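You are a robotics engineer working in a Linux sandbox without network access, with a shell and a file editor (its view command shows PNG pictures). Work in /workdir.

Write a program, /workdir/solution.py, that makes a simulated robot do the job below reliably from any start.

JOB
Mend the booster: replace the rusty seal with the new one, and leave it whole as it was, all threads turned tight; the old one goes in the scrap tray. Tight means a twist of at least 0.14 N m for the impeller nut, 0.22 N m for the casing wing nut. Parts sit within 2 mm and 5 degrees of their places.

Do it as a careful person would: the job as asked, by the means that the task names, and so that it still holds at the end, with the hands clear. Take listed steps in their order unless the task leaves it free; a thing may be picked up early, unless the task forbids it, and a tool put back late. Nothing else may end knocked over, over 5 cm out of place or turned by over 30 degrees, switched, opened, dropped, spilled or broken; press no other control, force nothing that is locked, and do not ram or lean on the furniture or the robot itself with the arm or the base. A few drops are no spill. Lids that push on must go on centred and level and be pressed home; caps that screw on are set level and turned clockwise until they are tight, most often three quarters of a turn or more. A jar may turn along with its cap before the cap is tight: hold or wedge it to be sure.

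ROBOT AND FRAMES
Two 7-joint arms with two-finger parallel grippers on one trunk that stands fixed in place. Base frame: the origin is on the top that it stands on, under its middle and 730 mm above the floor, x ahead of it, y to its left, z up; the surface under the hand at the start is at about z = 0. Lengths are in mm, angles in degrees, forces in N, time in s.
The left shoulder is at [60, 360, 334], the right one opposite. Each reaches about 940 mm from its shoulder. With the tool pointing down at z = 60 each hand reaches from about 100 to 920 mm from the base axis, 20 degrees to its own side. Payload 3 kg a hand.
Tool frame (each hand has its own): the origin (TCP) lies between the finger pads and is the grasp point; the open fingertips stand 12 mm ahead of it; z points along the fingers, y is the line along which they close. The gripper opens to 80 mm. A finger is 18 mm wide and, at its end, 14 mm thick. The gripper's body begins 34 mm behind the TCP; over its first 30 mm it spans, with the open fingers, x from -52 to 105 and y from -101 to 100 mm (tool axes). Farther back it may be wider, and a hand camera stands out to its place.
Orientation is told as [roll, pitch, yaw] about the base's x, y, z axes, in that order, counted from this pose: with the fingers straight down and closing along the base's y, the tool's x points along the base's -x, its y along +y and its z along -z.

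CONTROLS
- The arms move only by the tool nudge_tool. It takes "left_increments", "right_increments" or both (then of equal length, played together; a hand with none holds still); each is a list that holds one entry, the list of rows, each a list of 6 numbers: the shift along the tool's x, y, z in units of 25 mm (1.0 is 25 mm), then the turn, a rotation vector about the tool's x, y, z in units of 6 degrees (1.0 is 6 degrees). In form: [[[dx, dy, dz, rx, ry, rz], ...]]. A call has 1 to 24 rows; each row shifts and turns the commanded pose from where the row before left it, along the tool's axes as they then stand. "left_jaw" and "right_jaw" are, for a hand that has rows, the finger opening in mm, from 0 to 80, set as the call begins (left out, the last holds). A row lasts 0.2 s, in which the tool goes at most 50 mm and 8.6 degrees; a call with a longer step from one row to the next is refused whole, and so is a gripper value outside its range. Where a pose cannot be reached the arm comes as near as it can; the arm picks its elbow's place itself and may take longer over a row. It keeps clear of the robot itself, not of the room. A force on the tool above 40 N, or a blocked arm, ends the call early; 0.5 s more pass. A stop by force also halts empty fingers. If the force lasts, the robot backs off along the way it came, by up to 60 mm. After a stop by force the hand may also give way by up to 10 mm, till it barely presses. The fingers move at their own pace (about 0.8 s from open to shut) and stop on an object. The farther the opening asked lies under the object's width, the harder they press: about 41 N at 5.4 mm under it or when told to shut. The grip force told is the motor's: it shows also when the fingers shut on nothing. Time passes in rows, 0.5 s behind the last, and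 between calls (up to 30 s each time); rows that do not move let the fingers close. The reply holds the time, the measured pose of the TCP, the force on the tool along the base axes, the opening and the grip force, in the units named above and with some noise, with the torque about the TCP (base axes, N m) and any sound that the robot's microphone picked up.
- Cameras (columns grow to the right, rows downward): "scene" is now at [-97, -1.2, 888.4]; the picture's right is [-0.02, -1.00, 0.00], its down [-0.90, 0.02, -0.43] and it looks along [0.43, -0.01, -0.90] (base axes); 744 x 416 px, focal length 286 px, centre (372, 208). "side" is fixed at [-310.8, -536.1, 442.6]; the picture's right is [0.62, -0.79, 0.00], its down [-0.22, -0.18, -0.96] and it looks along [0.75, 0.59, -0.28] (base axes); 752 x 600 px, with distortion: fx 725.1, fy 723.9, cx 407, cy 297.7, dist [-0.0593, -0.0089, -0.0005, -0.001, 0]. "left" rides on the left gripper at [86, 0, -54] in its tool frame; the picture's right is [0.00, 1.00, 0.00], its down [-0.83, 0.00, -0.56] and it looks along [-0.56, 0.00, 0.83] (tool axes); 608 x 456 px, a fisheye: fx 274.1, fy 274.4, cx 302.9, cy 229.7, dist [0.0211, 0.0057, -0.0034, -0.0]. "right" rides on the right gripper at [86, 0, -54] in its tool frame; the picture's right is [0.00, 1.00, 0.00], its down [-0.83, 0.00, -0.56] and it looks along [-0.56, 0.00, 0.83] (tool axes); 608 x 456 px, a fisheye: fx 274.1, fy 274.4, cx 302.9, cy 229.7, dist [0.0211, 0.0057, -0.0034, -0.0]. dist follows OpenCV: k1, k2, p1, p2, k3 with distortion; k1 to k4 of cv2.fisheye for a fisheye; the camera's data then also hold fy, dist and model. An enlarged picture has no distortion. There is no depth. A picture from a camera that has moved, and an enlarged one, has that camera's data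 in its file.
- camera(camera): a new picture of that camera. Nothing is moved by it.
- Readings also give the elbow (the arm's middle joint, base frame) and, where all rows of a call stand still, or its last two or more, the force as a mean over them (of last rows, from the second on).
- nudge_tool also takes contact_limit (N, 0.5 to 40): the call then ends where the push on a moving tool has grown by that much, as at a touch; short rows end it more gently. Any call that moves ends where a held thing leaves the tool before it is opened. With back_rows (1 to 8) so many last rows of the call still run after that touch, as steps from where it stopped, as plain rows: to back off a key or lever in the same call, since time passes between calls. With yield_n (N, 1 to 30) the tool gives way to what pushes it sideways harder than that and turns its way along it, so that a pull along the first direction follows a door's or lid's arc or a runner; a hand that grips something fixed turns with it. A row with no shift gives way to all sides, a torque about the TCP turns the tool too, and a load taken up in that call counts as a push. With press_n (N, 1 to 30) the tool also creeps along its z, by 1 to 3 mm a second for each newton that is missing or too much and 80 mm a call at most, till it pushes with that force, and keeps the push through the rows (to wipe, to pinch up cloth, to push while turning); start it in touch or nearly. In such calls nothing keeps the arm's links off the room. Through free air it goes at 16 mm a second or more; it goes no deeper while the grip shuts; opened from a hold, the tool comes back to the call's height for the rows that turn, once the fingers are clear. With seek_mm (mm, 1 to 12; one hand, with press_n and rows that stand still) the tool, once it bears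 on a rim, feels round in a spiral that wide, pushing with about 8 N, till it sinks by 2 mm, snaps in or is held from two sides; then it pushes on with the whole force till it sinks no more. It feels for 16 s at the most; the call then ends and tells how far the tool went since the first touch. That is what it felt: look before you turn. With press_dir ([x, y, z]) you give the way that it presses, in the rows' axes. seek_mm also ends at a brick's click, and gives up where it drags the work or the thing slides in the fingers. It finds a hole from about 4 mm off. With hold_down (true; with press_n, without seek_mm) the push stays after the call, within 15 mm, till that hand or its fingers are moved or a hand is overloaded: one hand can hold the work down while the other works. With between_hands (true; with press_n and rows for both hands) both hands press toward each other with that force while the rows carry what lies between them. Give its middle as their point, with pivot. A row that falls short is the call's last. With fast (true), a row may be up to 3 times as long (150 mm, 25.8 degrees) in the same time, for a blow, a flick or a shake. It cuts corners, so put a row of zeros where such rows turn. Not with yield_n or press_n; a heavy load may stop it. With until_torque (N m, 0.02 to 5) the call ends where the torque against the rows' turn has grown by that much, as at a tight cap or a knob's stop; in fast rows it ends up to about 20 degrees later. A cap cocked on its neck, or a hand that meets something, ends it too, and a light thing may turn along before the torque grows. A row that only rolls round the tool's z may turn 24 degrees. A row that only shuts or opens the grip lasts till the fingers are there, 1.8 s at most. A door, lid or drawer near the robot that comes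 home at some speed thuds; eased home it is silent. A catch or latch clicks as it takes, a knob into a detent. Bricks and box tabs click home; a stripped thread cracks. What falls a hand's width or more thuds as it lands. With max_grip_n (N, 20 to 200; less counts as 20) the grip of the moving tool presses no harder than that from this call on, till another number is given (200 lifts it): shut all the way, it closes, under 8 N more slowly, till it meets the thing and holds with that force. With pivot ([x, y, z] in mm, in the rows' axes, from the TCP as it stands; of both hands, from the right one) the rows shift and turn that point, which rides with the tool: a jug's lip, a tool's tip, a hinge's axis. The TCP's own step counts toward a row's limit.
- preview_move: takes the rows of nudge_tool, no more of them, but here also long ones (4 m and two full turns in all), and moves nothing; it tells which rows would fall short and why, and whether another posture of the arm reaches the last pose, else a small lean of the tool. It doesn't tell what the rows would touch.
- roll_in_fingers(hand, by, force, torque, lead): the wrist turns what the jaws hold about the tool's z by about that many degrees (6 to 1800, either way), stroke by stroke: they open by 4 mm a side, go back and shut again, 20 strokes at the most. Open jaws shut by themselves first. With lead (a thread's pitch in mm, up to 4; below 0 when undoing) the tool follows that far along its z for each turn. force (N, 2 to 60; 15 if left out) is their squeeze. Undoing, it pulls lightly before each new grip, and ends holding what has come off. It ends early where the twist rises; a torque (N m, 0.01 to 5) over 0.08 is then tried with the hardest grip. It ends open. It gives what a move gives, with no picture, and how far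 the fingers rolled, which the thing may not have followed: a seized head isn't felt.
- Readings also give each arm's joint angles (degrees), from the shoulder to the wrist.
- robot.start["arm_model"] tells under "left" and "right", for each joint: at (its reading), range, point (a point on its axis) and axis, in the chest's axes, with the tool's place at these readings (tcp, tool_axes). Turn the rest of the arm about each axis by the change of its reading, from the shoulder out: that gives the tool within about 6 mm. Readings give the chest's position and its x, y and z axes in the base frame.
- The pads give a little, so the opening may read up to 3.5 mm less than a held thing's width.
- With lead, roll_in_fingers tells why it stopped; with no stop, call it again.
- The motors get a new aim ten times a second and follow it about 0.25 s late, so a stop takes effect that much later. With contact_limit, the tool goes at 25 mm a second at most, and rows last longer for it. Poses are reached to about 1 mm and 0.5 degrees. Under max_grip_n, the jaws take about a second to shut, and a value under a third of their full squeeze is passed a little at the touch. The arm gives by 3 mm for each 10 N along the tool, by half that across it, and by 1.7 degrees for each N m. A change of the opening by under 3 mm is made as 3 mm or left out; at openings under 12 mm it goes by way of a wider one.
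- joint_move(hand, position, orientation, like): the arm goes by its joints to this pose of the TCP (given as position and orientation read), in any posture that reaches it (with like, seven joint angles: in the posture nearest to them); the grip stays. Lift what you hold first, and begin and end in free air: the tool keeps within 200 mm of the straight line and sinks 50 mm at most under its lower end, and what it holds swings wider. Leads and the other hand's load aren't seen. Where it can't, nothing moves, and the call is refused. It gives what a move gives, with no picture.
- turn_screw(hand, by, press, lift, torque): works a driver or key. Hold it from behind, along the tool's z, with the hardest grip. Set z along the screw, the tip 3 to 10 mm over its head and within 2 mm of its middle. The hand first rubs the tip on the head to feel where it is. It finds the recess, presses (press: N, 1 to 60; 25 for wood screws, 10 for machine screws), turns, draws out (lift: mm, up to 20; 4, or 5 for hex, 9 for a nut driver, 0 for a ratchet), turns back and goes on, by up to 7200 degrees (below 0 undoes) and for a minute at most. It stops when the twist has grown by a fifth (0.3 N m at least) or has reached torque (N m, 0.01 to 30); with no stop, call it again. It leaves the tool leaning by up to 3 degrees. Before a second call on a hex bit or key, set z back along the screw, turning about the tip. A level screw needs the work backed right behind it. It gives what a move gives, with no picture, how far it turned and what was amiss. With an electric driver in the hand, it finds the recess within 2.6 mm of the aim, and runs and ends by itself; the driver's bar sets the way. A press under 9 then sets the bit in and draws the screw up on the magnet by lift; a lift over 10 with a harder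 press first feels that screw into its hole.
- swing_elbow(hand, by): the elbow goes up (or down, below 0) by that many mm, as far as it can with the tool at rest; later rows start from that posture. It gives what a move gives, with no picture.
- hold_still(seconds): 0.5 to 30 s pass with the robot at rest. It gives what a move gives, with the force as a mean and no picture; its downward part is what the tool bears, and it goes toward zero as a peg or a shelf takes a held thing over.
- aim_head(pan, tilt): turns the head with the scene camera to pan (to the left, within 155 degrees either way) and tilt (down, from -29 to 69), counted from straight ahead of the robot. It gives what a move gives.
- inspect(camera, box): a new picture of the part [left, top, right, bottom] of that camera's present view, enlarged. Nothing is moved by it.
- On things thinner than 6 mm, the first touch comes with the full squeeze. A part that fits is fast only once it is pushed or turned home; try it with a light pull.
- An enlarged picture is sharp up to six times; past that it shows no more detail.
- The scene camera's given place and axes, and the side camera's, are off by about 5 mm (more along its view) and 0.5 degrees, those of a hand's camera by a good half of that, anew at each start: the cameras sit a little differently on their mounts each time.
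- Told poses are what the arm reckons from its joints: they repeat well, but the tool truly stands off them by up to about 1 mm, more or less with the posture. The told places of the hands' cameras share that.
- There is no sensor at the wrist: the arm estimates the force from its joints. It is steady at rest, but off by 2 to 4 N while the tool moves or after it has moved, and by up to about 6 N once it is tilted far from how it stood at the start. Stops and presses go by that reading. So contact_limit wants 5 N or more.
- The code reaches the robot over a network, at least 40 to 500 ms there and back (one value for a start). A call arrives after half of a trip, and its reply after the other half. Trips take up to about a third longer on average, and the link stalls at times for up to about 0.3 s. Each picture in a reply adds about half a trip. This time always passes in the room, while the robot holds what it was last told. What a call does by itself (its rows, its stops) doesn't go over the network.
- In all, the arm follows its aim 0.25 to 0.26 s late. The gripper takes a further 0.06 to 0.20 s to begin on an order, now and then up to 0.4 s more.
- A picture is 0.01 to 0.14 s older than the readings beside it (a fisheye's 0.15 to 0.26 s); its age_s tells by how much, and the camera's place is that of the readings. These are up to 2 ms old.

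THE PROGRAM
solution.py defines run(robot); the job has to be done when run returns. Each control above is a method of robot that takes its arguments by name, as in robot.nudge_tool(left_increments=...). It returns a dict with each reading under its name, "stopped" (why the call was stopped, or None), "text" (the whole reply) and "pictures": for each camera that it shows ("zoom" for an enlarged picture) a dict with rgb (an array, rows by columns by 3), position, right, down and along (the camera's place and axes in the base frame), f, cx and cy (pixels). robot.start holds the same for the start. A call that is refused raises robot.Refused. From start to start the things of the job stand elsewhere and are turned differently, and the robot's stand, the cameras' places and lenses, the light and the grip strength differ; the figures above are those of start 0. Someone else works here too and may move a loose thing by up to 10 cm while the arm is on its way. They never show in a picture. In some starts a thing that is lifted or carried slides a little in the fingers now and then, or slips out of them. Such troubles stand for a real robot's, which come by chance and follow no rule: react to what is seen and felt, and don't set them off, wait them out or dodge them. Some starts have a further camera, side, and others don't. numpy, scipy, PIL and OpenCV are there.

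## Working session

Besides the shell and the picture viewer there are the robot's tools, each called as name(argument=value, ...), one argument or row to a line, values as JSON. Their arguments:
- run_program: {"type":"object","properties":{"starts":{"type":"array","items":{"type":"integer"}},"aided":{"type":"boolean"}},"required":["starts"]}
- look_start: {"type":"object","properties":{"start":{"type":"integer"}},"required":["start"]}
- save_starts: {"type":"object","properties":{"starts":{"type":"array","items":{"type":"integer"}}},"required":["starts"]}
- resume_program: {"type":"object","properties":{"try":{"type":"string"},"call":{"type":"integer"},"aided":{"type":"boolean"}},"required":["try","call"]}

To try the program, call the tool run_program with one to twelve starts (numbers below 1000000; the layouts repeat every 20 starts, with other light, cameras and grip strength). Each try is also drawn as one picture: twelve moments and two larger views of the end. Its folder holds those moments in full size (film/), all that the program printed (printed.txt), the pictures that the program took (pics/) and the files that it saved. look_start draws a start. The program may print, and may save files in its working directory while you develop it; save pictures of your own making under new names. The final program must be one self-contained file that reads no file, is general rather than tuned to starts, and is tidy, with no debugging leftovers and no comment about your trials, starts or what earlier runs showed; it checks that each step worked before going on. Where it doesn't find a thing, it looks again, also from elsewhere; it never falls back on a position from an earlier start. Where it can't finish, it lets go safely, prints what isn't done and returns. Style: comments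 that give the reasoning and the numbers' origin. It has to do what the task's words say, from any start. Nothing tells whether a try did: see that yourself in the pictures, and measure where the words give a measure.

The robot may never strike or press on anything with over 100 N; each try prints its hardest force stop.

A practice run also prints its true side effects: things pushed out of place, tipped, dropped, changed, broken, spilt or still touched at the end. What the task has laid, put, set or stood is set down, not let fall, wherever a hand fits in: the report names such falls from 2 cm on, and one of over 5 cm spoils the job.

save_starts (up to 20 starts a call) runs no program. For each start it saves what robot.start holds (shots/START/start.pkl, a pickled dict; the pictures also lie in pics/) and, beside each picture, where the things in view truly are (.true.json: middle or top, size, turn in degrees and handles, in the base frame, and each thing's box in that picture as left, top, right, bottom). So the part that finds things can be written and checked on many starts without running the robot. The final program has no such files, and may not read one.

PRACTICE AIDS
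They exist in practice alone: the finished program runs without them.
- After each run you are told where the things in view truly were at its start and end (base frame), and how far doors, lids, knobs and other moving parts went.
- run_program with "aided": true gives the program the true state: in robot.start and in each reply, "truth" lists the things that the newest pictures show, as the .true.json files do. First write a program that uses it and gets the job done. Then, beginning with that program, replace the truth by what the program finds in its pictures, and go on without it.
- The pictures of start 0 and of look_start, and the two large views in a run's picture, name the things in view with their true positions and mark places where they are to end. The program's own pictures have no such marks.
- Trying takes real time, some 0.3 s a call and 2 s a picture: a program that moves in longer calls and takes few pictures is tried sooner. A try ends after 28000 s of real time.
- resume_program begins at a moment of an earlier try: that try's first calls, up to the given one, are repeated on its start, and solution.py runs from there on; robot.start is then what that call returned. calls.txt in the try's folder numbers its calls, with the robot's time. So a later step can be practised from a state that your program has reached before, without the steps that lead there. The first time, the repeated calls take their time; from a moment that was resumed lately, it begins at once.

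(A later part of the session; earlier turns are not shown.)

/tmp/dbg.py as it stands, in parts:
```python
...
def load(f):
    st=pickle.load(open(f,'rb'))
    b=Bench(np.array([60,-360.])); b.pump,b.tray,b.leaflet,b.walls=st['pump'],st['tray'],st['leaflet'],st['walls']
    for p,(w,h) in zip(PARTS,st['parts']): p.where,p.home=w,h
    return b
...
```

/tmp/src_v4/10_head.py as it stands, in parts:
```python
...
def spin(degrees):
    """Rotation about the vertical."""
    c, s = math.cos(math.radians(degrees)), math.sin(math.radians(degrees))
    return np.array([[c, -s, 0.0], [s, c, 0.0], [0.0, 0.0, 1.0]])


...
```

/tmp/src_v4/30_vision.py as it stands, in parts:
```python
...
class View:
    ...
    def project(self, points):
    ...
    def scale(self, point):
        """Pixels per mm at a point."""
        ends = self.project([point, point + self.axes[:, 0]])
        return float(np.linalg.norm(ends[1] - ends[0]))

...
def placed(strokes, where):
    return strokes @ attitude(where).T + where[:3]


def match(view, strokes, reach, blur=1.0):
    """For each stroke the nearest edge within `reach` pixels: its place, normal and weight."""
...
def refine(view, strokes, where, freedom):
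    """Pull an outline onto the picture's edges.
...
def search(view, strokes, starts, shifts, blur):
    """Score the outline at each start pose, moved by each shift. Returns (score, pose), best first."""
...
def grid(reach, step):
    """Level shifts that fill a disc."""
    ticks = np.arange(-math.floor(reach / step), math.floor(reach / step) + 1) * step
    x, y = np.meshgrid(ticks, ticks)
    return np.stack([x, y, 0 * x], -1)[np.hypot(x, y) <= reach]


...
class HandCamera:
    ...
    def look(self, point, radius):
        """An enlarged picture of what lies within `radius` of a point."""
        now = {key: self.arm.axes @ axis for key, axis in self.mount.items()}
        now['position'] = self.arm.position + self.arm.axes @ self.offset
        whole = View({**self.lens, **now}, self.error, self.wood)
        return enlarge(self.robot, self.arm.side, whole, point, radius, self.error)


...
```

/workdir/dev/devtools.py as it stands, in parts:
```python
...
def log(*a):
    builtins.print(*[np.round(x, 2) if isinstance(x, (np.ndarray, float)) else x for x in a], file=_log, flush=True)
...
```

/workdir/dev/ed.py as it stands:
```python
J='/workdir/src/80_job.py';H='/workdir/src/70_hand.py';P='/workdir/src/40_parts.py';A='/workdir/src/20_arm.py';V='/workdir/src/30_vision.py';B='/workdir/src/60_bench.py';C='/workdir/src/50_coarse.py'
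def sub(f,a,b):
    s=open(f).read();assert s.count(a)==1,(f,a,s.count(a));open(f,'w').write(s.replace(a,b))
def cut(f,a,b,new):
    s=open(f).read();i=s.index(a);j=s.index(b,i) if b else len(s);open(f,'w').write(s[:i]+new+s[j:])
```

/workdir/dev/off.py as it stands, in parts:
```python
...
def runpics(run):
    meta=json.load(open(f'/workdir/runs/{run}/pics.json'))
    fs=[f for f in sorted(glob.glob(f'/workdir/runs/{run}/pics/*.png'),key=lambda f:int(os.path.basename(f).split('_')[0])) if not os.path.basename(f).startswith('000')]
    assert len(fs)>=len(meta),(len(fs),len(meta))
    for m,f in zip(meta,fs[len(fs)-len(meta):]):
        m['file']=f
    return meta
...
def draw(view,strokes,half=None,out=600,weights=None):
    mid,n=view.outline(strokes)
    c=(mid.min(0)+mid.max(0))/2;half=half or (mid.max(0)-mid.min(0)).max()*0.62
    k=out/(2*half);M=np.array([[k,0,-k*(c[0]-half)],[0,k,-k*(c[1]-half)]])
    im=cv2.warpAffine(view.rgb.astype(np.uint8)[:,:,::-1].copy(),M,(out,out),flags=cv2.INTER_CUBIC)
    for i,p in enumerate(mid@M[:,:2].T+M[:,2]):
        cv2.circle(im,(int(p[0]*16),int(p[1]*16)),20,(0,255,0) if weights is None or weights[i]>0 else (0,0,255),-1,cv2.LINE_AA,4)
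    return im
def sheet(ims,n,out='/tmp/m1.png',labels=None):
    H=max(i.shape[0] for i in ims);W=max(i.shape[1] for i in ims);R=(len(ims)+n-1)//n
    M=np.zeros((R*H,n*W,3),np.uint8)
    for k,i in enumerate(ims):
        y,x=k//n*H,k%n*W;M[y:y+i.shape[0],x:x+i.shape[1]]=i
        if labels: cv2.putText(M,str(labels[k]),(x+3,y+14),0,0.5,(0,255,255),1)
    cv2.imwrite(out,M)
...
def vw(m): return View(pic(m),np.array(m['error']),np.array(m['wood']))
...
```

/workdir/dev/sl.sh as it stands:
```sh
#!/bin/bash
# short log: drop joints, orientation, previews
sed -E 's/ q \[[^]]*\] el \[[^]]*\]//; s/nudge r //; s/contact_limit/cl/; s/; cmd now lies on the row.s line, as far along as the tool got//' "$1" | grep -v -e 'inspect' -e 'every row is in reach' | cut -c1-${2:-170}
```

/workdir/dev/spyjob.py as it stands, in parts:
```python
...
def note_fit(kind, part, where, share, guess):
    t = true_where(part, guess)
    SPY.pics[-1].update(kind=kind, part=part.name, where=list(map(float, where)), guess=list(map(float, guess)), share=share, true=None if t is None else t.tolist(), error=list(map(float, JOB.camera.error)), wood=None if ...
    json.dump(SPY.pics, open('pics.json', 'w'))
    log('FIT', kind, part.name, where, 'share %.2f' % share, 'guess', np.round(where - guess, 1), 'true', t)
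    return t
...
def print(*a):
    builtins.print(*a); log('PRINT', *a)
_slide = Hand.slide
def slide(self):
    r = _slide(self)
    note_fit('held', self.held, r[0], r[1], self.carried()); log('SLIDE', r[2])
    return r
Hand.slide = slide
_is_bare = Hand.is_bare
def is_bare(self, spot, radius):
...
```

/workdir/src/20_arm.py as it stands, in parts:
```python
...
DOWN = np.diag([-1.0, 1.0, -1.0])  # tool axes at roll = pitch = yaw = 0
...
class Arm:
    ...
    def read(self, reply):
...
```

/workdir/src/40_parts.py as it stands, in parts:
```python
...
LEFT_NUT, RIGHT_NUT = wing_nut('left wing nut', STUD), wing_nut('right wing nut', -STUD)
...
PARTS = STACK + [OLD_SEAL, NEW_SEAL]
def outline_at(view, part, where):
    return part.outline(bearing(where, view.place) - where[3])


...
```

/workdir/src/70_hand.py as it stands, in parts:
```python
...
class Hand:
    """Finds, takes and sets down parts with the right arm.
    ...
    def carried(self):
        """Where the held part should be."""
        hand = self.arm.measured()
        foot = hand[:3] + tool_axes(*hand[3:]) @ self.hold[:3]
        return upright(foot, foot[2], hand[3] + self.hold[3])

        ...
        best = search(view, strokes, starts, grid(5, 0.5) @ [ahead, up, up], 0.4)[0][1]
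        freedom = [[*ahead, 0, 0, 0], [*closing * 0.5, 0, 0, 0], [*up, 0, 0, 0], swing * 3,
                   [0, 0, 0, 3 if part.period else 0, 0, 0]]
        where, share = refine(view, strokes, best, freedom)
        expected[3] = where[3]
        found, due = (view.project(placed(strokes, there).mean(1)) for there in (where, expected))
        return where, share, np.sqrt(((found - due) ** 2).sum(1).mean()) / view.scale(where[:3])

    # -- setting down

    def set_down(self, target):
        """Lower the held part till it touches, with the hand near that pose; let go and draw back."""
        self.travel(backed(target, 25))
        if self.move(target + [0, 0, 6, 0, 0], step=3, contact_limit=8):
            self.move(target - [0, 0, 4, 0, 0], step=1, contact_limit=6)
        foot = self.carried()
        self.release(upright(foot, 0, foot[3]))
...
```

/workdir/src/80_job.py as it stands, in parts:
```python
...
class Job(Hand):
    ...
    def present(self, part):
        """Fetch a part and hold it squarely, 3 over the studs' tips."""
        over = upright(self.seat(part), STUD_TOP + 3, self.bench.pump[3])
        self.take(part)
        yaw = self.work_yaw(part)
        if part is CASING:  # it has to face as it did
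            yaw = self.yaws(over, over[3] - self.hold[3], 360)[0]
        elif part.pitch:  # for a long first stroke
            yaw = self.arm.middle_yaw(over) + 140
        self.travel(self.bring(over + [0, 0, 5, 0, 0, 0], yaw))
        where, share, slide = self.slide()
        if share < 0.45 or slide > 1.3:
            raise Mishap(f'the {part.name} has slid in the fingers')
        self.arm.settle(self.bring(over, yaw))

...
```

```bash
cd /workdir && bash dev/sl.sh runs/036_start241/log.txt 200 | grep -v preview | grep -v swing | grep -B5 -A16 'left the tool'; echo; bash dev/sl.sh runs/036_start255/log.txt 200 | grep -v preview | grep -v swing | grep -E 'FIT held right|SLIDE|fit4 right|PRINT|STEP install right'
```

```text
  #258 t608 2  [305.6, -10.0, 134.9] [0.0, 0.0, 89.8] F [0.7, 1.5, 1.2] Mz 0.15 op 74.0 g 0.0  
  #259 t610 2  [305.5, -10.0, 134.9] [0.0, 0.0, 89.8] F [0.7, 1.4, 1.3] Mz 0.14 op 74.0 g 0.0  
  #260 t612 5 cl=8 [304.5, -9.9, 121.3] [0.0, 0.0, 89.8] F [0.4, 0.1, 0.5] Mz -0.02 op 74.0 g 0.2  
  #261 t614 1 jaw=0.0 [304.8, -9.8, 121.5] [-0.1, -0.1, 89.7] F [3.7, 0.3, -0.1] Mz -0.09 op 57.4 g 35.2  
  #262 t617 8  [304.4, -9.7, 151.7] [-0.1, -0.1, 89.7] F [1.2, 0.5, -1.2] Mz 0.03 op 57.4 g 36.5  
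  #263 t619 2  [304.0, -10.0, 164.7] [-0.1, -0.1, 89.7] F [0.4, 0.3, -0.2] Mz -0.08 op 20.4 g 0.1  2: the held thing left the tool; cmd is now the measured one 
PRINT Trying again: the impeller slipped out of the fingers.
  #266 t622 3  [303.7, -10.3, 214.8] [-0.1, -0.1, 89.7] F [0.4, -0.4, -0.2] Mz -0.05 op 0.0 g 25.2  
  #268 t625 11  [555.6, -300.3, 214.6] [-0.1, -0.1, 119.8] F [-0.3, -0.6, 0.0] Mz -0.04 op 0.0 g 25.4  
BARE [ 555. -300.    0.] True
  #271 t631 13 jaw=74.0 [304.1, -9.2, 214.7] [0.0, 0.0, 89.8] F [1.4, 0.1, -0.3] Mz -0.01 op 73.6 g 0.1  
FIT pump impeller [304.93 -10.43 107.17  -0.08   0.     0.  ] share 0.89 guess [-0.2 -0.4  0.2  0.   0.   0. ] true [305. -10. 107.  -3.   0.   0.]
  #273 t634 4 jaw=74.0 [305.3, -10.3, 160.7] [0.0, 0.0, 89.8] F [0.5, -0.3, 0.8] Mz 0.01 op 73.6 g 0.0  
FIT pump impeller [305.12 -10.22 107.15  -0.08   0.     0.  ] share 0.85 guess [-0.  -0.2  0.1  0.   0.   0. ] true [305. -10. 107.  -3.   0.   0.]
  #275 t636 4  [305.2, -10.4, 134.7] [0.0, 0.0, 89.8] F [0.0, 0.4, 1.0] Mz -0.05 op 73.6 g 0.0  
  #276 t639 5 cl=8 [305.1, -10.3, 121.4] [0.0, 0.0, 89.8] F [0.5, -0.5, 0.5] Mz 0.11 op 73.6 g 0.1  
  #277 t641 1 jaw=0.0 [305.0, -10.4, 121.5] [0.0, 0.0, 89.8] F [0.3, -0.6, 0.4] Mz 0.1 op 57.2 g 36.4  
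  #278 t644 8  [305.1, -10.0, 152.6] [0.0, 0.0, 89.8] F [-0.1, -0.1, -1.8] Mz -0.12 op 57.2 g 36.2  
  #279 t645 2  [305.3, -10.1, 165.2] [0.0, 0.0, 89.8] F [-0.8, -0.5, -1.5] Mz -0.18 op 57.2 g 35.8  
  #281 t649 11  [554.6, -300.5, 164.4] [-0.2, 0.1, 30.0] F [-0.8, 0.5, -1.2] Mz -0.1 op 57.2 g 35.7  
  #282 t651 4  [554.7, -299.6, 122.6] [-0.2, 0.1, 30.1] F [0.3, 1.3, -0.4] Mz -0.19 op 57.2 g 35.7  
  #283 t652 4  [555.2, -300.0, 81.3] [-0.2, 0.0, 30.1] F [-0.3, 0.6, -1.0] Mz 0.02 op 57.2 g 36.3  

SLIDE 0.53
SLIDE 0.73
SLIDE 0.24
SLIDE 0.38
SLIDE 0.26
STEP install right wing nut 1808
FIT fit4 right wing nut [ 403.58 -420.34    0.     26.33    0.      0.  ] share 0.84 guess [-0.6  0.5  0.  -0.   0.   0. ] true [ 404. -420.    0. -154.    0.    0.]
FIT held right wing nut [304.16 -21.95 142.38 240.84   9.51  -5.64] share 0.52 guess [-1.7 -3.7 -1.5  2.   9.5 -5.6] true [305. -19. 144.  59.   0.   0.]
SLIDE 3.3
PRINT Trying again: the right wing nut has slid in the fingers.
FIT fit4 right wing nut [ 404.93 -420.03    0.     39.95    0.      0.  ] share 0.87 guess [-0.5  0.3  0.  -0.8  0.   0. ] true [ 405. -420.    0. -140.    0.    0.]
FIT held right wing nut [305.42 -21.68 143.16 240.71   9.7   -5.75] share 0.56 guess [-1.3 -3.2 -1.3  1.7  9.7 -5.8] true [307. -19. 144.  59.   1.   0.]
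SLIDE 3.18
PRINT Trying again: the right wing nut has slid in the fingers.
FIT fit4 right wing nut [ 404.68 -420.19    0.     39.88    0.      0.  ] share 0.84 guess [-0.6  0.4  0.  -0.6  0.   0. ] true [ 405. -420.    0. -141.    0.    0.]
FIT held right wing nut [297.96 -30.48 133.22 240.05   0.7   -0.42] share 0.56 guess [ -6.9 -12.7  -8.4   0.7   0.7  -0.4] true [305. -18. 142.  59.   0.   0.]
SLIDE 2.03
PRINT Trying again: the right wing nut has slid in the fingers.
FIT fit4 right wing nut [ 405.44 -420.04    0.     40.03    0.      0.  ] share 0.85 guess [ 0.1  0.3  0.  -0.8  0.   0. ] true [ 405. -420.    0. -140.    0.    0.]
FIT held right wing nut [305.9  -18.94 143.63 238.6   -0.91   0.54] share 0.74 guess [-0.2 -0.8 -0.4 -0.4 -0.9  0.5] true [306. -18. 144.  59.   0.   0.]
SLIDE 0.32
SLIDE 0.68
PRINT The booster is mended.
```

```bash
cd /workdir && cat > /tmp/a.py <<'E'
exec(open('/workdir/dev/off.py').read())
ims=[];lab=[]
m=runpics('036_start335')
for p in m[-4:]:
    im=cv2.imread(p['file']);lab.append('%d %s'%(p['n'],p.get('kind')));ims.append(cv2.resize(im,(400,400),interpolation=cv2.INTER_AREA))
    print(p['n'],[(t['name'],t['centre'],t['tilt']) for t in p['truth']])
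for p in [p for p in runpics('036_start255') if p.get('kind')=='held' and 'wing' in p['part']][:4]:
    v=vw(p)
    for w in (np.array(p['where']),np.array(p['guess'])):
        s=placed(outline_at(v,RIGHT_NUT,w),w)
        ims.append(draw(v,s,half=280,out=400,weights=match(v,s,max(.3*v.scale(w[:3]),1))[2]));lab.append('%d'%p['n'])
sheet(ims,4,labels=lab)
E
python3 /tmp/a.py; grep HOMES runs/036_start335/log.txt
```

```text
HOMES ('left wing nut', array([ 405. , -420. ,   14.5,   40. ,    0. ])) ('right wing nut', array([ 480. , -390. ,   14.5,   70. ,    0. ])) ('casing', array([ 420., -255.,   62.,   70.,    0.])) ('impeller nut', array([195. , -30. ,  14.5,  60. ,   0. ])) ('impeller', array([ 525. , -330. ,   14.5,  100. ,    0. ])) ('spacer', array([ 540., -270.,   14.,   40.,    0.])) ('rusty seal', array([272.27516298, -99.20232221,  24.        ,  96.        ,   0.        ])) ('new seal', array([ 405., -360.,   15.,   60.,    0.])) [ 81.79  61.67  16.98 160.    12.  ]Traceback (most recent call last):
  File "/tmp/a.py", line 6, in <module>
    print(p['n'],[(t['name'],t['centre'],t['tilt']) for t in p['truth']])
                             ~^^^^^^^^^^
KeyError: 'centre'
```

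```bash
cd /workdir && sed -i "s/print(p\['n'\],\[(t\['name'\],t\['centre'\],t\['tilt'\]) for t in p\['truth'\]\])/print(p['n'],[(t['name'],t.get('centre'),t.get('tilt')) for t in p['truth']])/" /tmp/a.py && python3 /tmp/a.py
```

```text
1608 [('new seal', [404.0, -359.0, 8.0], 0), ('closed pump impeller', [526.0, -329.0, 6.0], 0), ('blue booster casing', [416.0, -265.0, 34.0], 0), ('impeller nut', [195.0, -30.0, 7.0], 0), ('casing wing nut', [405.0, -419.0, 10.0], 0), ('casing wing nut', [479.0, -390.0, 10.0], 0), ('scrap tray', None, None), ('yellow pole coil', [314.0, -564.0, 20.0], 0), ('cream cooling fan', [425.0, -585.0, 10.0], 0), ('red pole coil', [246.0, -564.0, 20.0], 0), ('yellow pole coil', [314.0, -626.0, 20.0], 0), ('scrap tray', [271.0, -99.0, 13.0], 0), ('red pole coil', [246.0, -626.0, 20.0], 0), ('yellow pole coil', [314.0, -688.0, 20.0], 0), ('red pole coil', [246.0, -688.0, 20.0], 0), ('upper motor shield', [435.0, -725.0, 13.0], 0)]
1617 []
1621 []
1622 []
```

View /tmp/m1.png

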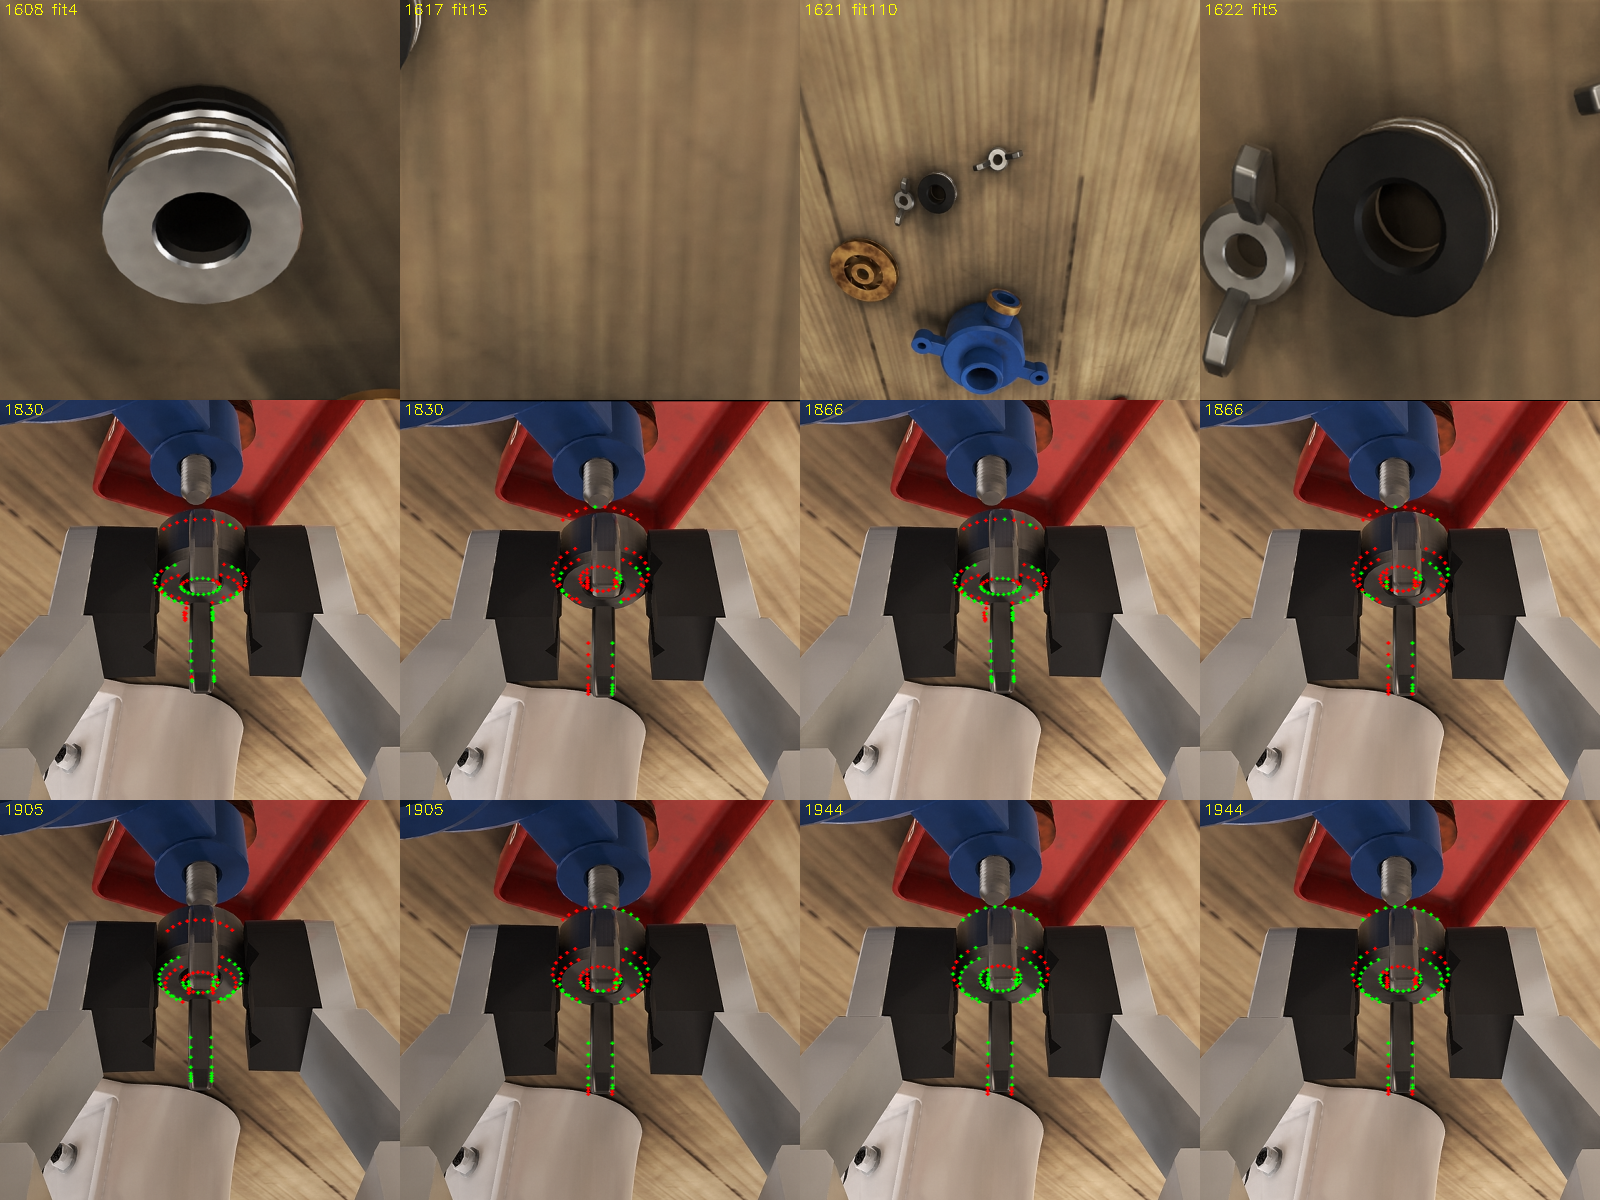

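```bash
cd /workdir
cat > /tmp/held.py <<'E'
exec(open('/workdir/dev/off.py').read())
import pickle
out=[]
for d in sorted(glob.glob('/workdir/runs/0[23][3568]_*')):
    r=os.path.basename(d)
    if not os.path.exists(d+'/pics.json'): continue
    try: ms=runpics(r)
    except Exception as e: print(r,e); continue
    for m in ms:
        if m.get('kind')=='held' and int(r[:3])>=25: m['run']=r; m.pop('truth'); out.append(m)
pickle.dump(out,open('/tmp/held.pkl','wb')); print(len(out))
E
python3 /tmp/held.py; cat > /tmp/h2.py <<'E'
exec(open('/workdir/dev/off.py').read())
import pickle
ms=pickle.load(open('/tmp/held.pkl','rb'))
k=int(sys.argv[1]);res=[]
for m in ms[k::2]:
    part=[p for p in PARTS if p.name==m['part']][0]; view=vw(m); expected=np.array(m['guess']); yaw=m['read']['right_orientation'][2]
    ahead, closing, up = spin(yaw).T
    swing = np.array([*np.cross(closing, -part.grip * up) * math.radians(1), 0, *closing[:2]])
    strokes = outline_at(view, part, expected)
    freedom = [[*ahead, 0, 0, 0], [*closing * 0.5, 0, 0, 0], [*up, 0, 0, 0], swing * 3,[0, 0, 0, 3 if part.period else 0, 0, 0]]
    row=[]
    for tilts,reach in (((0,),1.0),((-8,0,8),5)):
        starts = [expected + swing * tilt + [0, 0, 0, turn, 0, 0] for tilt in tilts for turn in (range(-30, 31, 6) if part.side else (0,))]
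        sc,best = search(view, strokes, starts, grid(reach, 0.5) @ [ahead, up if reach>1 else closing, up], 0.4)[0]
        where, share = refine(view, strokes, best, freedom)
        e=expected.copy();e[3]=where[3]
        found, due = (view.project(placed(strokes, there).mean(1)) for there in (where, e))
        row+=[sc,share,np.sqrt(((found - due) ** 2).sum(1).mean()) / view.scale(where[:3])]
    t=m['true']
    res.append((m['run'],m['n'],part.name,row,None if t is None else (np.array(t[:3])-expected[:3],t[4])))
pickle.dump(res,open('/tmp/h2_%d.pkl'%k,'wb'))
E
export OMP_NUM_THREADS=1; python3 /tmp/h2.py 0 & python3 /tmp/h2.py 1; wait; python3 - <<'E'
import pickle,numpy as np
np.set_printoptions(suppress=True,precision=2,linewidth=200)
r=pickle.load(open('/tmp/h2_0.pkl','rb'))+pickle.load(open('/tmp/h2_1.pkl','rb'))
for a in sorted(r,key=lambda a:a[2]):
    if a[3][5]>1.1 or a[3][2]>1.1 or a[3][1]<0.5 or (a[4] and (np.abs(a[4][0]).max()>1.9 or a[4][1]>2)): print(a[0][:3],a[0][9:],a[1],a[2],np.array(a[3]),a[4])
print(len(r))
E
```

```text
265Traceback (most recent call last):
  File "/tmp/h2.py", line 6, in <module>
    part=[p for p in PARTS if p.name==m['part']][0]; view=vw(m); expected=np.array(m['guess']); yaw=m['read']['right_orientation'][2]
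                                                                                                    ~~~~~~~~~^^^^^^^^^^^^^^^^^^^^^
KeyError: 'right_orientation'
Traceback (most recent call last):
  File "/tmp/h2.py", line 6, in <module>
    part=[p for p in PARTS if p.name==m['part']][0]; view=vw(m); expected=np.array(m['guess']); yaw=m['read']['right_orientation'][2]
                                                                                                    ~~~~~~~~~^^^^^^^^^^^^^^^^^^^^^
KeyError: 'right_orientation'
Traceback (most recent call last):
  File "<stdin>", line 3, in <module>
FileNotFoundError: [Errno 2] No such file or directory: '/tmp/h2_0.pkl'
```

```bash
cd /workdir && sed -i "s/yaw=m\['read'\]\['right_orientation'\]\[2\]/yaw=math.degrees(math.atan2(-m['pic']['right'][0],m['pic']['right'][1]))/" /tmp/h2.py; cat > /tmp/h3.py <<'E'
import pickle,numpy as np
np.set_printoptions(suppress=True,precision=2,linewidth=200)
r=pickle.load(open('/tmp/h2_0.pkl','rb'))+pickle.load(open('/tmp/h2_1.pkl','rb'))
for a in sorted(r,key=lambda a:a[2]):
    if a[3][5]>1.1 or a[3][2]>1.1 or a[3][1]<0.5 or (a[4] and (np.abs(a[4][0]).max()>1.9 or a[4][1]>2)): print(a[0][:3],a[0][9:],a[1],a[2],np.array(a[3]),a[4])
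print(len(r))
for n in sorted({a[2] for a in r}): print(n,np.percentile([a[3][1] for a in r if a[2]==n],[0,5,15,50]))
E
export OMP_NUM_THREADS=1; python3 /tmp/h2.py 0 & python3 /tmp/h2.py 1; wait; python3 /tmp/h3.py
```

```text
025 133 546 casing [0.18 0.29 1.41 0.23 0.47 3.08] (array([ 0.83, -0.6 , -4.8 ]), 2.0)
025 178 163 casing [0.35 0.66 1.11 0.31 0.66 1.1 ] (array([-0.21, -0.  ,  0.1 ]), 0.0)
028 224 704 casing [0.33 0.69 1.53 0.38 0.69 1.53] (array([-0.49,  0.2 , -0.6 ]), 0.0)
028 229 505 casing [0.28 0.67 1.28 0.36 0.67 1.28] (array([-0.3,  0.1, -0.6]), 0.0)
033 243 463 casing [0.17 0.21 1.41 0.27 0.7  3.04] (array([ 0.98, -0.31, -3.6 ]), 1.0)
033 245 464 casing [0.11 0.17 1.23 0.23 0.36 6.73] (array([  0.99,   0.1 , -10.8 ]), 3.0)
033 243 490 casing [0.12 0.19 2.03 0.32 0.7  4.51] (array([ 0.97,  0.1 , -5.4 ]), 2.0)
036 247 644 casing [0.3  0.6  1.23 0.31 0.59 1.16] (array([ 0.12, -0.3 , -0.9 ]), 1.0)
036 338 557 casing [0.28 0.67 1.31 0.33 0.67 1.31] (array([-0.69, -0.2 , -0.4 ]), 0.0)
036 236 420 impeller [0.36 0.94 1.41 0.49 0.87 1.42] (array([ 0.1 ,  0.29, -1.5 ]), 0.0)
025 133 91 left wing nut [0.3  0.49 0.22 0.31 0.58 0.44] (array([ 0.43, -0.33, -0.1 ]), 0.0)
036 244 790 left wing nut [0.37 0.73 0.74 0.26 0.52 2.58] (array([ 0.39, -0.15, -0.1 ]), 0.0)
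036 255 1866 right wing nut [0.28 0.76 1.1  0.23 0.54 3.1 ] (array([ 0.26, -0.54, -0.5 ]), 1.0)
025 109 147 right wing nut [0.36 0.75 0.45 0.35 0.58 2.41] (array([0.55, 0.31, 0.5 ]), 0.0)
025 178 139 right wing nut [0.32 0.66 1.28 0.37 0.65 1.28] (array([ 1.43, -0.01, -0.1 ]), 0.0)
025 63 142 right wing nut [0.22 0.42 1.91 0.31 0.66 1.61] (array([-1.1 ,  0.32,  1.1 ]), 0.0)
036 255 1830 right wing nut [0.26 0.74 1.14 0.25 0.55 3.15] (array([-0.89, -0.75,  0.1 ]), 0.0)
036 255 1905 right wing nut [0.31 0.75 0.46 0.26 0.58 2.04] (array([ 0.12, -0.26,  0.4 ]), 0.0)
025 21 281 rusty seal [0.13 0.82 2.15 0.32 0.82 2.16] (array([-0.5,  0.9, -3.6]), 2.0)
265
casing [0.17 0.21 0.63 0.67]
impeller [0.82 0.85 0.87 0.91]
impeller nut [0.87 0.89 0.9  0.93]
left wing nut [0.49 0.55 0.59 0.71]
new seal [0.85 0.88 0.93 0.95]
right wing nut [0.42 0.61 0.66 0.75]
rusty seal [0.82 0.83 0.85 0.92]
spacer [0.87 0.88 0.89 0.91]
```

```bash
cd /workdir && python3 - <<'E'
exec(open('dev/ed.py').read())
cut(H,"    def slide(self):","    # -- setting down",'''    def has_slid(self):
        """True if the held part's outline isn't within 1.7 of where it should be, as the camera sees it."""
        part, expected = self.held, self.carried()
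        view = self.camera.look(expected[:3] + [0, 0, part.grip * 0.6], part.radius + 12)
        strokes = outline_at(view, part, expected)
        turns = range(-30, 31, 6) if part.side else [0]  # wings have play between the fingers
        best = search(view, strokes, [expected + [0, 0, 0, turn, 0, 0] for turn in turns], grid(1, 0.5), 0.4)
        where, share = refine(view, strokes, best[0][1], np.diag([1, 1, 1, 3, 2, 2]))
        expected[3] = where[3]
        found, due = (view.project(placed(strokes, there).mean(1)) for there in (where, expected))
        return share < 0.45 or np.sqrt(((found - due) ** 2).sum(1).mean()) > 1.7 * view.scale(where[:3])

''')
sub(J,'''        where, share, slide = self.slide()
        if share < 0.45 or slide > 1.3:
''','''        if self.has_slid():
''')
cut('/workdir/dev/spyjob.py',"_slide = Hand.slide","_is_bare =",'''_slide = Hand.has_slid
def has_slid(self):
    r = _slide(self)
    note_fit('held', self.held, self.carried(), float(r), self.carried()); log('SLIDE', r)
    return r
Hand.has_slid = has_slid
''')
E
cat > /tmp/h4.py <<'E'
exec(open('/workdir/dev/off.py').read())
import pickle,types
ms=pickle.load(open('/tmp/held.pkl','rb'))
for m in ms[int(sys.argv[1])::2]:
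    part=[p for p in PARTS if p.name==m['part']][0]
    me=types.SimpleNamespace(held=part,carried=lambda:np.array(m['guess']),camera=types.SimpleNamespace(look=lambda *a:vw(m)))
    if Hand.has_slid(me): print(m['run'],m['n'],part.name,np.array(m['true'][:3])-m['guess'][:3],m['true'][4])
E
export OMP_NUM_THREADS=1; python3 /tmp/h4.py 0 & python3 /tmp/h4.py 1; wait
cat > /tmp/a.py <<'E'
exec(open('/workdir/dev/off.py').read())
ims=[];lab=[]
for d in sorted(glob.glob('/workdir/runs/034*')):
    r=os.path.basename(d)
    for p in runpics(r):
        if p.get('kind')=='fallen40' and p['true']['tilt']>0:
            im=cv2.imread(p['file']);lab.append('%s %s %s'%(r[-3:],p['part'],p['true']['tilt']));ims.append(cv2.resize(im,(400,400),interpolation=cv2.INTER_AREA))
print(len(ims))
sheet(ims[:12],4,labels=lab)
E
python3 /tmp/a.py
```

```text
025_start133 546 casing [ 0.83 -0.6  -4.8 ] 2.0
033_start243 463 casing [ 0.98 -0.31 -3.6 ] 1.0
033_start245 464 casing [  0.99   0.1  -10.8 ] 3.0
025_start63 142 right wing nut [-1.1   0.32  1.1 ] 0.0
033_start243 490 casing [ 0.97  0.1  -5.4 ] 2.0
11
```

```bash
cd /workdir && wc -l src/*.py && cat src/10_head.py src/20_arm.py
```

```text
   53 src/10_head.py
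  182 src/20_arm.py
  272 src/30_vision.py
  137 src/40_parts.py
   46 src/50_coarse.py
  124 src/60_bench.py
  301 src/70_hand.py
  369 src/80_job.py
 1484 total
"""Replace the rusty shaft seal of the booster pump.

The leaflet shows the stack on the upright motor: seal, spacer, impeller and impeller nut on the
shaft, and the casing over them, held by two wing nuts. The pump is fixed to the bench, so the right
arm does all the work and the left one keeps out of its way.

Lengths are in mm, angles in degrees, forces in N and torques in N m, in the base frame unless said
otherwise. A hand's pose is [x, y, z, yaw, lean]. A thing's `where` is [x, y, z, yaw, tilt about x,
tilt about y], taken at the middle of its foot. The parts' sizes were measured in enlarged pictures.
"""
import itertools
import math
from dataclasses import dataclass
from typing import Callable

import cv2
import numpy as np
from scipy.optimize import least_squares
from scipy.spatial.transform import Rotation


class Trouble(Exception):
    """A step can't be finished."""


class Mishap(Trouble):
    """A step went wrong in a way that another try may mend."""


def spin(degrees):
    """Rotation about the vertical."""
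    c, s = math.cos(math.radians(degrees)), math.sin(math.radians(degrees))
    return np.array([[c, -s, 0.0], [s, c, 0.0], [0.0, 0.0, 1.0]])


def wrap(degrees, period=360.0):
    """The equivalent angle that lies nearest to zero."""
    return (degrees + period / 2) % period - period / 2


def gap(a, b):
    """Distance seen from above."""
    return math.hypot(a[0] - b[0], a[1] - b[1])


def bearing(origin, point):
    return math.degrees(math.atan2(point[1] - origin[1], point[0] - origin[0]))


def upright(point, z=0.0, yaw=0.0):
    return np.array([point[0], point[1], z, yaw, 0.0, 0.0])


# ------------------------------------------------------------------ the arms

DOWN = np.diag([-1.0, 1.0, -1.0])  # tool axes at roll = pitch = yaw = 0
FINGERTIP = 12.4  # the fingertips' lead over the TCP
WRIST = 207.0  # behind the TCP
FOLDED = 305.0  # with the wrist nearer to its shoulder, seen from above, the elbow swings out and down
REACH = 760.0  # from the shoulder, seen from above; at 785 the arm is stretched
TRAVEL = 215.0  # TCP height at which the empty hand passes over the pump, even with its casing askew
STILL = [[0.0] * 6]  # a row that doesn't move


def tool_axes(yaw, lean=0.0):
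    """Tool axes as columns. A positive lean moves the wrist toward the camera's side."""
    return spin(yaw) @ DOWN @ Rotation.from_euler('y', -lean, degrees=True).as_matrix()


def pose(point, z, yaw, lean=0.0):
    return np.array([point[0], point[1], z, yaw, lean], float)


def backed(target, distance):
    """The pose drawn back along its own fingers."""
    return target - np.append(tool_axes(*target[3:])[:, 2] * distance, [0, 0])


def aloft(target, height=TRAVEL):
    """The pose drawn back to that height."""
    return backed(target, max(height - target[2], 0) / math.cos(math.radians(target[4])))


def between(start, targets, step, turn):
    """Poses from `start` through the targets, at most `step` mm and `turn` degrees apart."""
    poses = []
    for target in targets:
        change = target - start
        count = math.ceil(max(np.linalg.norm(change[:3]) / step, np.linalg.norm(change[3:]) / turn))
        poses += [start + change * (i + 1) / count for i in range(count)]
        start = target
    return poses or [start]


class Arm:
    """One arm. Rows are relative to a commanded pose that can't be read, so it is tracked in `aim`."""

    def __init__(self, robot, side):
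        self.robot, self.side = robot, side
        self.shoulder = np.array(robot.start['arm_model'][side]['point'][0][:2])
        self.aim = np.zeros(5)
        self.read(robot.start)
        self.rebase()

    def read(self, reply):
        self.position = np.array(reply[self.side + '_position'], float)
        angles = reply[self.side + '_orientation']
        self.axes = Rotation.from_euler('xyz', angles, degrees=True).as_matrix() @ DOWN
        self.force = np.array(reply[self.side + '_ft_force'], float)
        self.twist = reply[self.side + '_moment'][2]
        self.opening = reply[self.side + '_opening']
        self.elbow = np.array(reply[self.side + '_elbow'], float)
        self.joints = reply[self.side + '_joint angles']
        self.stop = reply['stopped'] or ''

    def measured(self):
        closing = self.axes[:, 1]
        yaw = math.degrees(math.atan2(-closing[0], closing[1]))
        yaw = self.aim[3] + wrap(yaw - self.aim[3])  # yaw counts on past 180, as the wrist does
        return np.array([*self.position, yaw, -math.degrees(math.asin(self.axes[2, 0]))])

    def rebase(self):
        """Take the measured pose for the commanded one: true in free air and after a stop."""
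        self.aim, self.aim_axes = self.measured(), self.axes

    def middle_yaw(self, point):
        """The hand's yaw over a point when the last joint is mid-range; it has 164 either way."""
        return bearing(self.shoulder, point) + 45

    def span(self, there):
        """From the shoulder to the wrist, seen from above."""
        return gap(backed(there, WRIST), self.shoulder)

    def unfolded(self, there):
        """The pose moved straight away from the shoulder, as far as the elbow needs to stay up."""
        outward = spin(bearing(self.shoulder, backed(there, WRIST)))[:, 0]
        return there + [*outward * max(FOLDED + 3 - self.span(there), 0), 0, 0]

    def rows(self, poses):
        rows, axes, place = [], self.aim_axes, self.aim[:3]
        for there in poses:
            turned = tool_axes(*there[3:])
            turn = Rotation.from_matrix(axes.T @ turned).as_rotvec(degrees=True)
            rows.append([*(axes.T @ (there[:3] - place) / 25), *(turn / 6)])
            axes, place = turned, there[:3]
        return np.array(rows).tolist()

    def play(self, rows, jaw=None, **options):
        """Send rows, 24 to a call. False if they were cut short."""
        if jaw is not None:
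            options[self.side + '_jaw'] = float(np.clip(jaw, 0, 80))
        for i in range(0, len(rows), 24):
            options[self.side + '_increments'] = [rows[i:i + 24]]
            reply = self.robot.nudge_tool(**options)
            self.read(reply)
            if 'out of reach' in reply['text'] and not self.stop:
                self.stop = 'out of reach'
            if "on the row's line" in self.stop:  # a touch; it is only ever sought straight ahead
                ahead = self.aim_axes @ rows[i][:3] / np.linalg.norm(rows[i][:3])
                self.aim[:3] += ahead * (ahead @ (self.position - self.aim[:3]))
            elif self.stop:
                self.rebase()
            if self.stop:
                return False
        return True

    def go(self, *targets, step=40.0, rest=0, jaw=None, **options):
        """Move through the poses and stand for `rest` rows. False if stopped on the way."""
        rows = self.rows(between(self.aim, targets, step, 7.5))  # a row may turn by 8.6
        arrived = self.play(rows + STILL * rest, jaw, **options)
        if arrived:
            self.aim, self.aim_axes = targets[-1].copy(), tool_axes(*targets[-1][3:])
        return arrived

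    def twirl(self, *moves, jaw=None, lead_in=(), **options):
        """Moves (rows, turn, rise) along the fingers' own axis, about which a row may turn by 24."""
        rows = [[0.0, 0.0, -rise / count / 25, 0.0, 0.0, -turn / count / 6]
                for count, turn, rise in moves for _ in range(count)]
        arrived = self.play([*lead_in, *np.array(rows).tolist()], jaw, **options)
        if arrived:
            _, turn, rise = np.sum(moves, axis=0)
            self.aim = self.aim + [*(-rise * self.aim_axes[:, 2]), turn, 0]
            self.aim_axes = self.aim_axes @ spin(-turn)
        return arrived

    def settle(self, target):
        """Go to a near pose in free air and take out the tracking's drift."""
        for _ in range(3):
            if not self.go(target, step=10, rest=1):
                return False
            self.trim(0.7)
            if np.abs(self.position - target[:3]).max() < 0.4:
                break
        return True

    def trim(self, gain):
        """In free air, put a share of the miss down to drift; the rest is the arm's scatter of 0.3 mm."""
        self.aim[:3] += gain * (self.position - self.aim[:3])

    def raised(self, rise):
        return self.aim + [0, 0, rise, 0, 0]

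    def jaws(self, opening):
        self.play(STILL, opening)

    def raise_elbow(self):
        """Left to itself the elbow drifts sideways, and the forearm would sweep where it isn't expected."""
        aside = ((self.elbow[:2] - self.shoulder) @ spin(bearing(self.shoulder, self.position))[:2, :2])[1]
        if abs(aside) > 25:
            self.read(self.robot.swing_elbow(hand=self.side, by=200))

    def untwist(self):
        """With the upper arm upright, joints 1 and 3 can wind against each other unseen."""
        turn = Rotation.from_matrix(tool_axes(*self.aim[3:]) @ DOWN).as_euler('xyz', degrees=True)
        for _ in range(3):
            if abs(self.joints[2]) < 75:
                return
            like = self.joints + np.sign(self.joints[2]) * np.array([60, 0, -60, 0, 0, 0, 0])
            try:
                self.read(self.robot.joint_move(hand=self.side, position=self.aim[:3].tolist(),
                                                orientation=turn.tolist(), like=like.tolist()))
            except self.robot.Refused:
                return  # a wound posture still works; it only leaves less range
            self.rebase()

    def can_reach(self, *targets):
        """The robot's own verdict on a way; it knows its joints, its trunk and the other arm."""
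        poses = between(self.aim, targets, 10, 3)
        if min(map(self.span, poses)) < min(FOLDED, self.span(self.aim) - 1):
            return False
        poses = [poses[round(i)] for i in np.linspace(len(poses) - 1, 0, 24, endpoint=False)[::-1]]
        reply = self.robot.preview_move(**{self.side + '_increments': [self.rows(poses)]})
        return 'every row is in reach' in reply['text']
```

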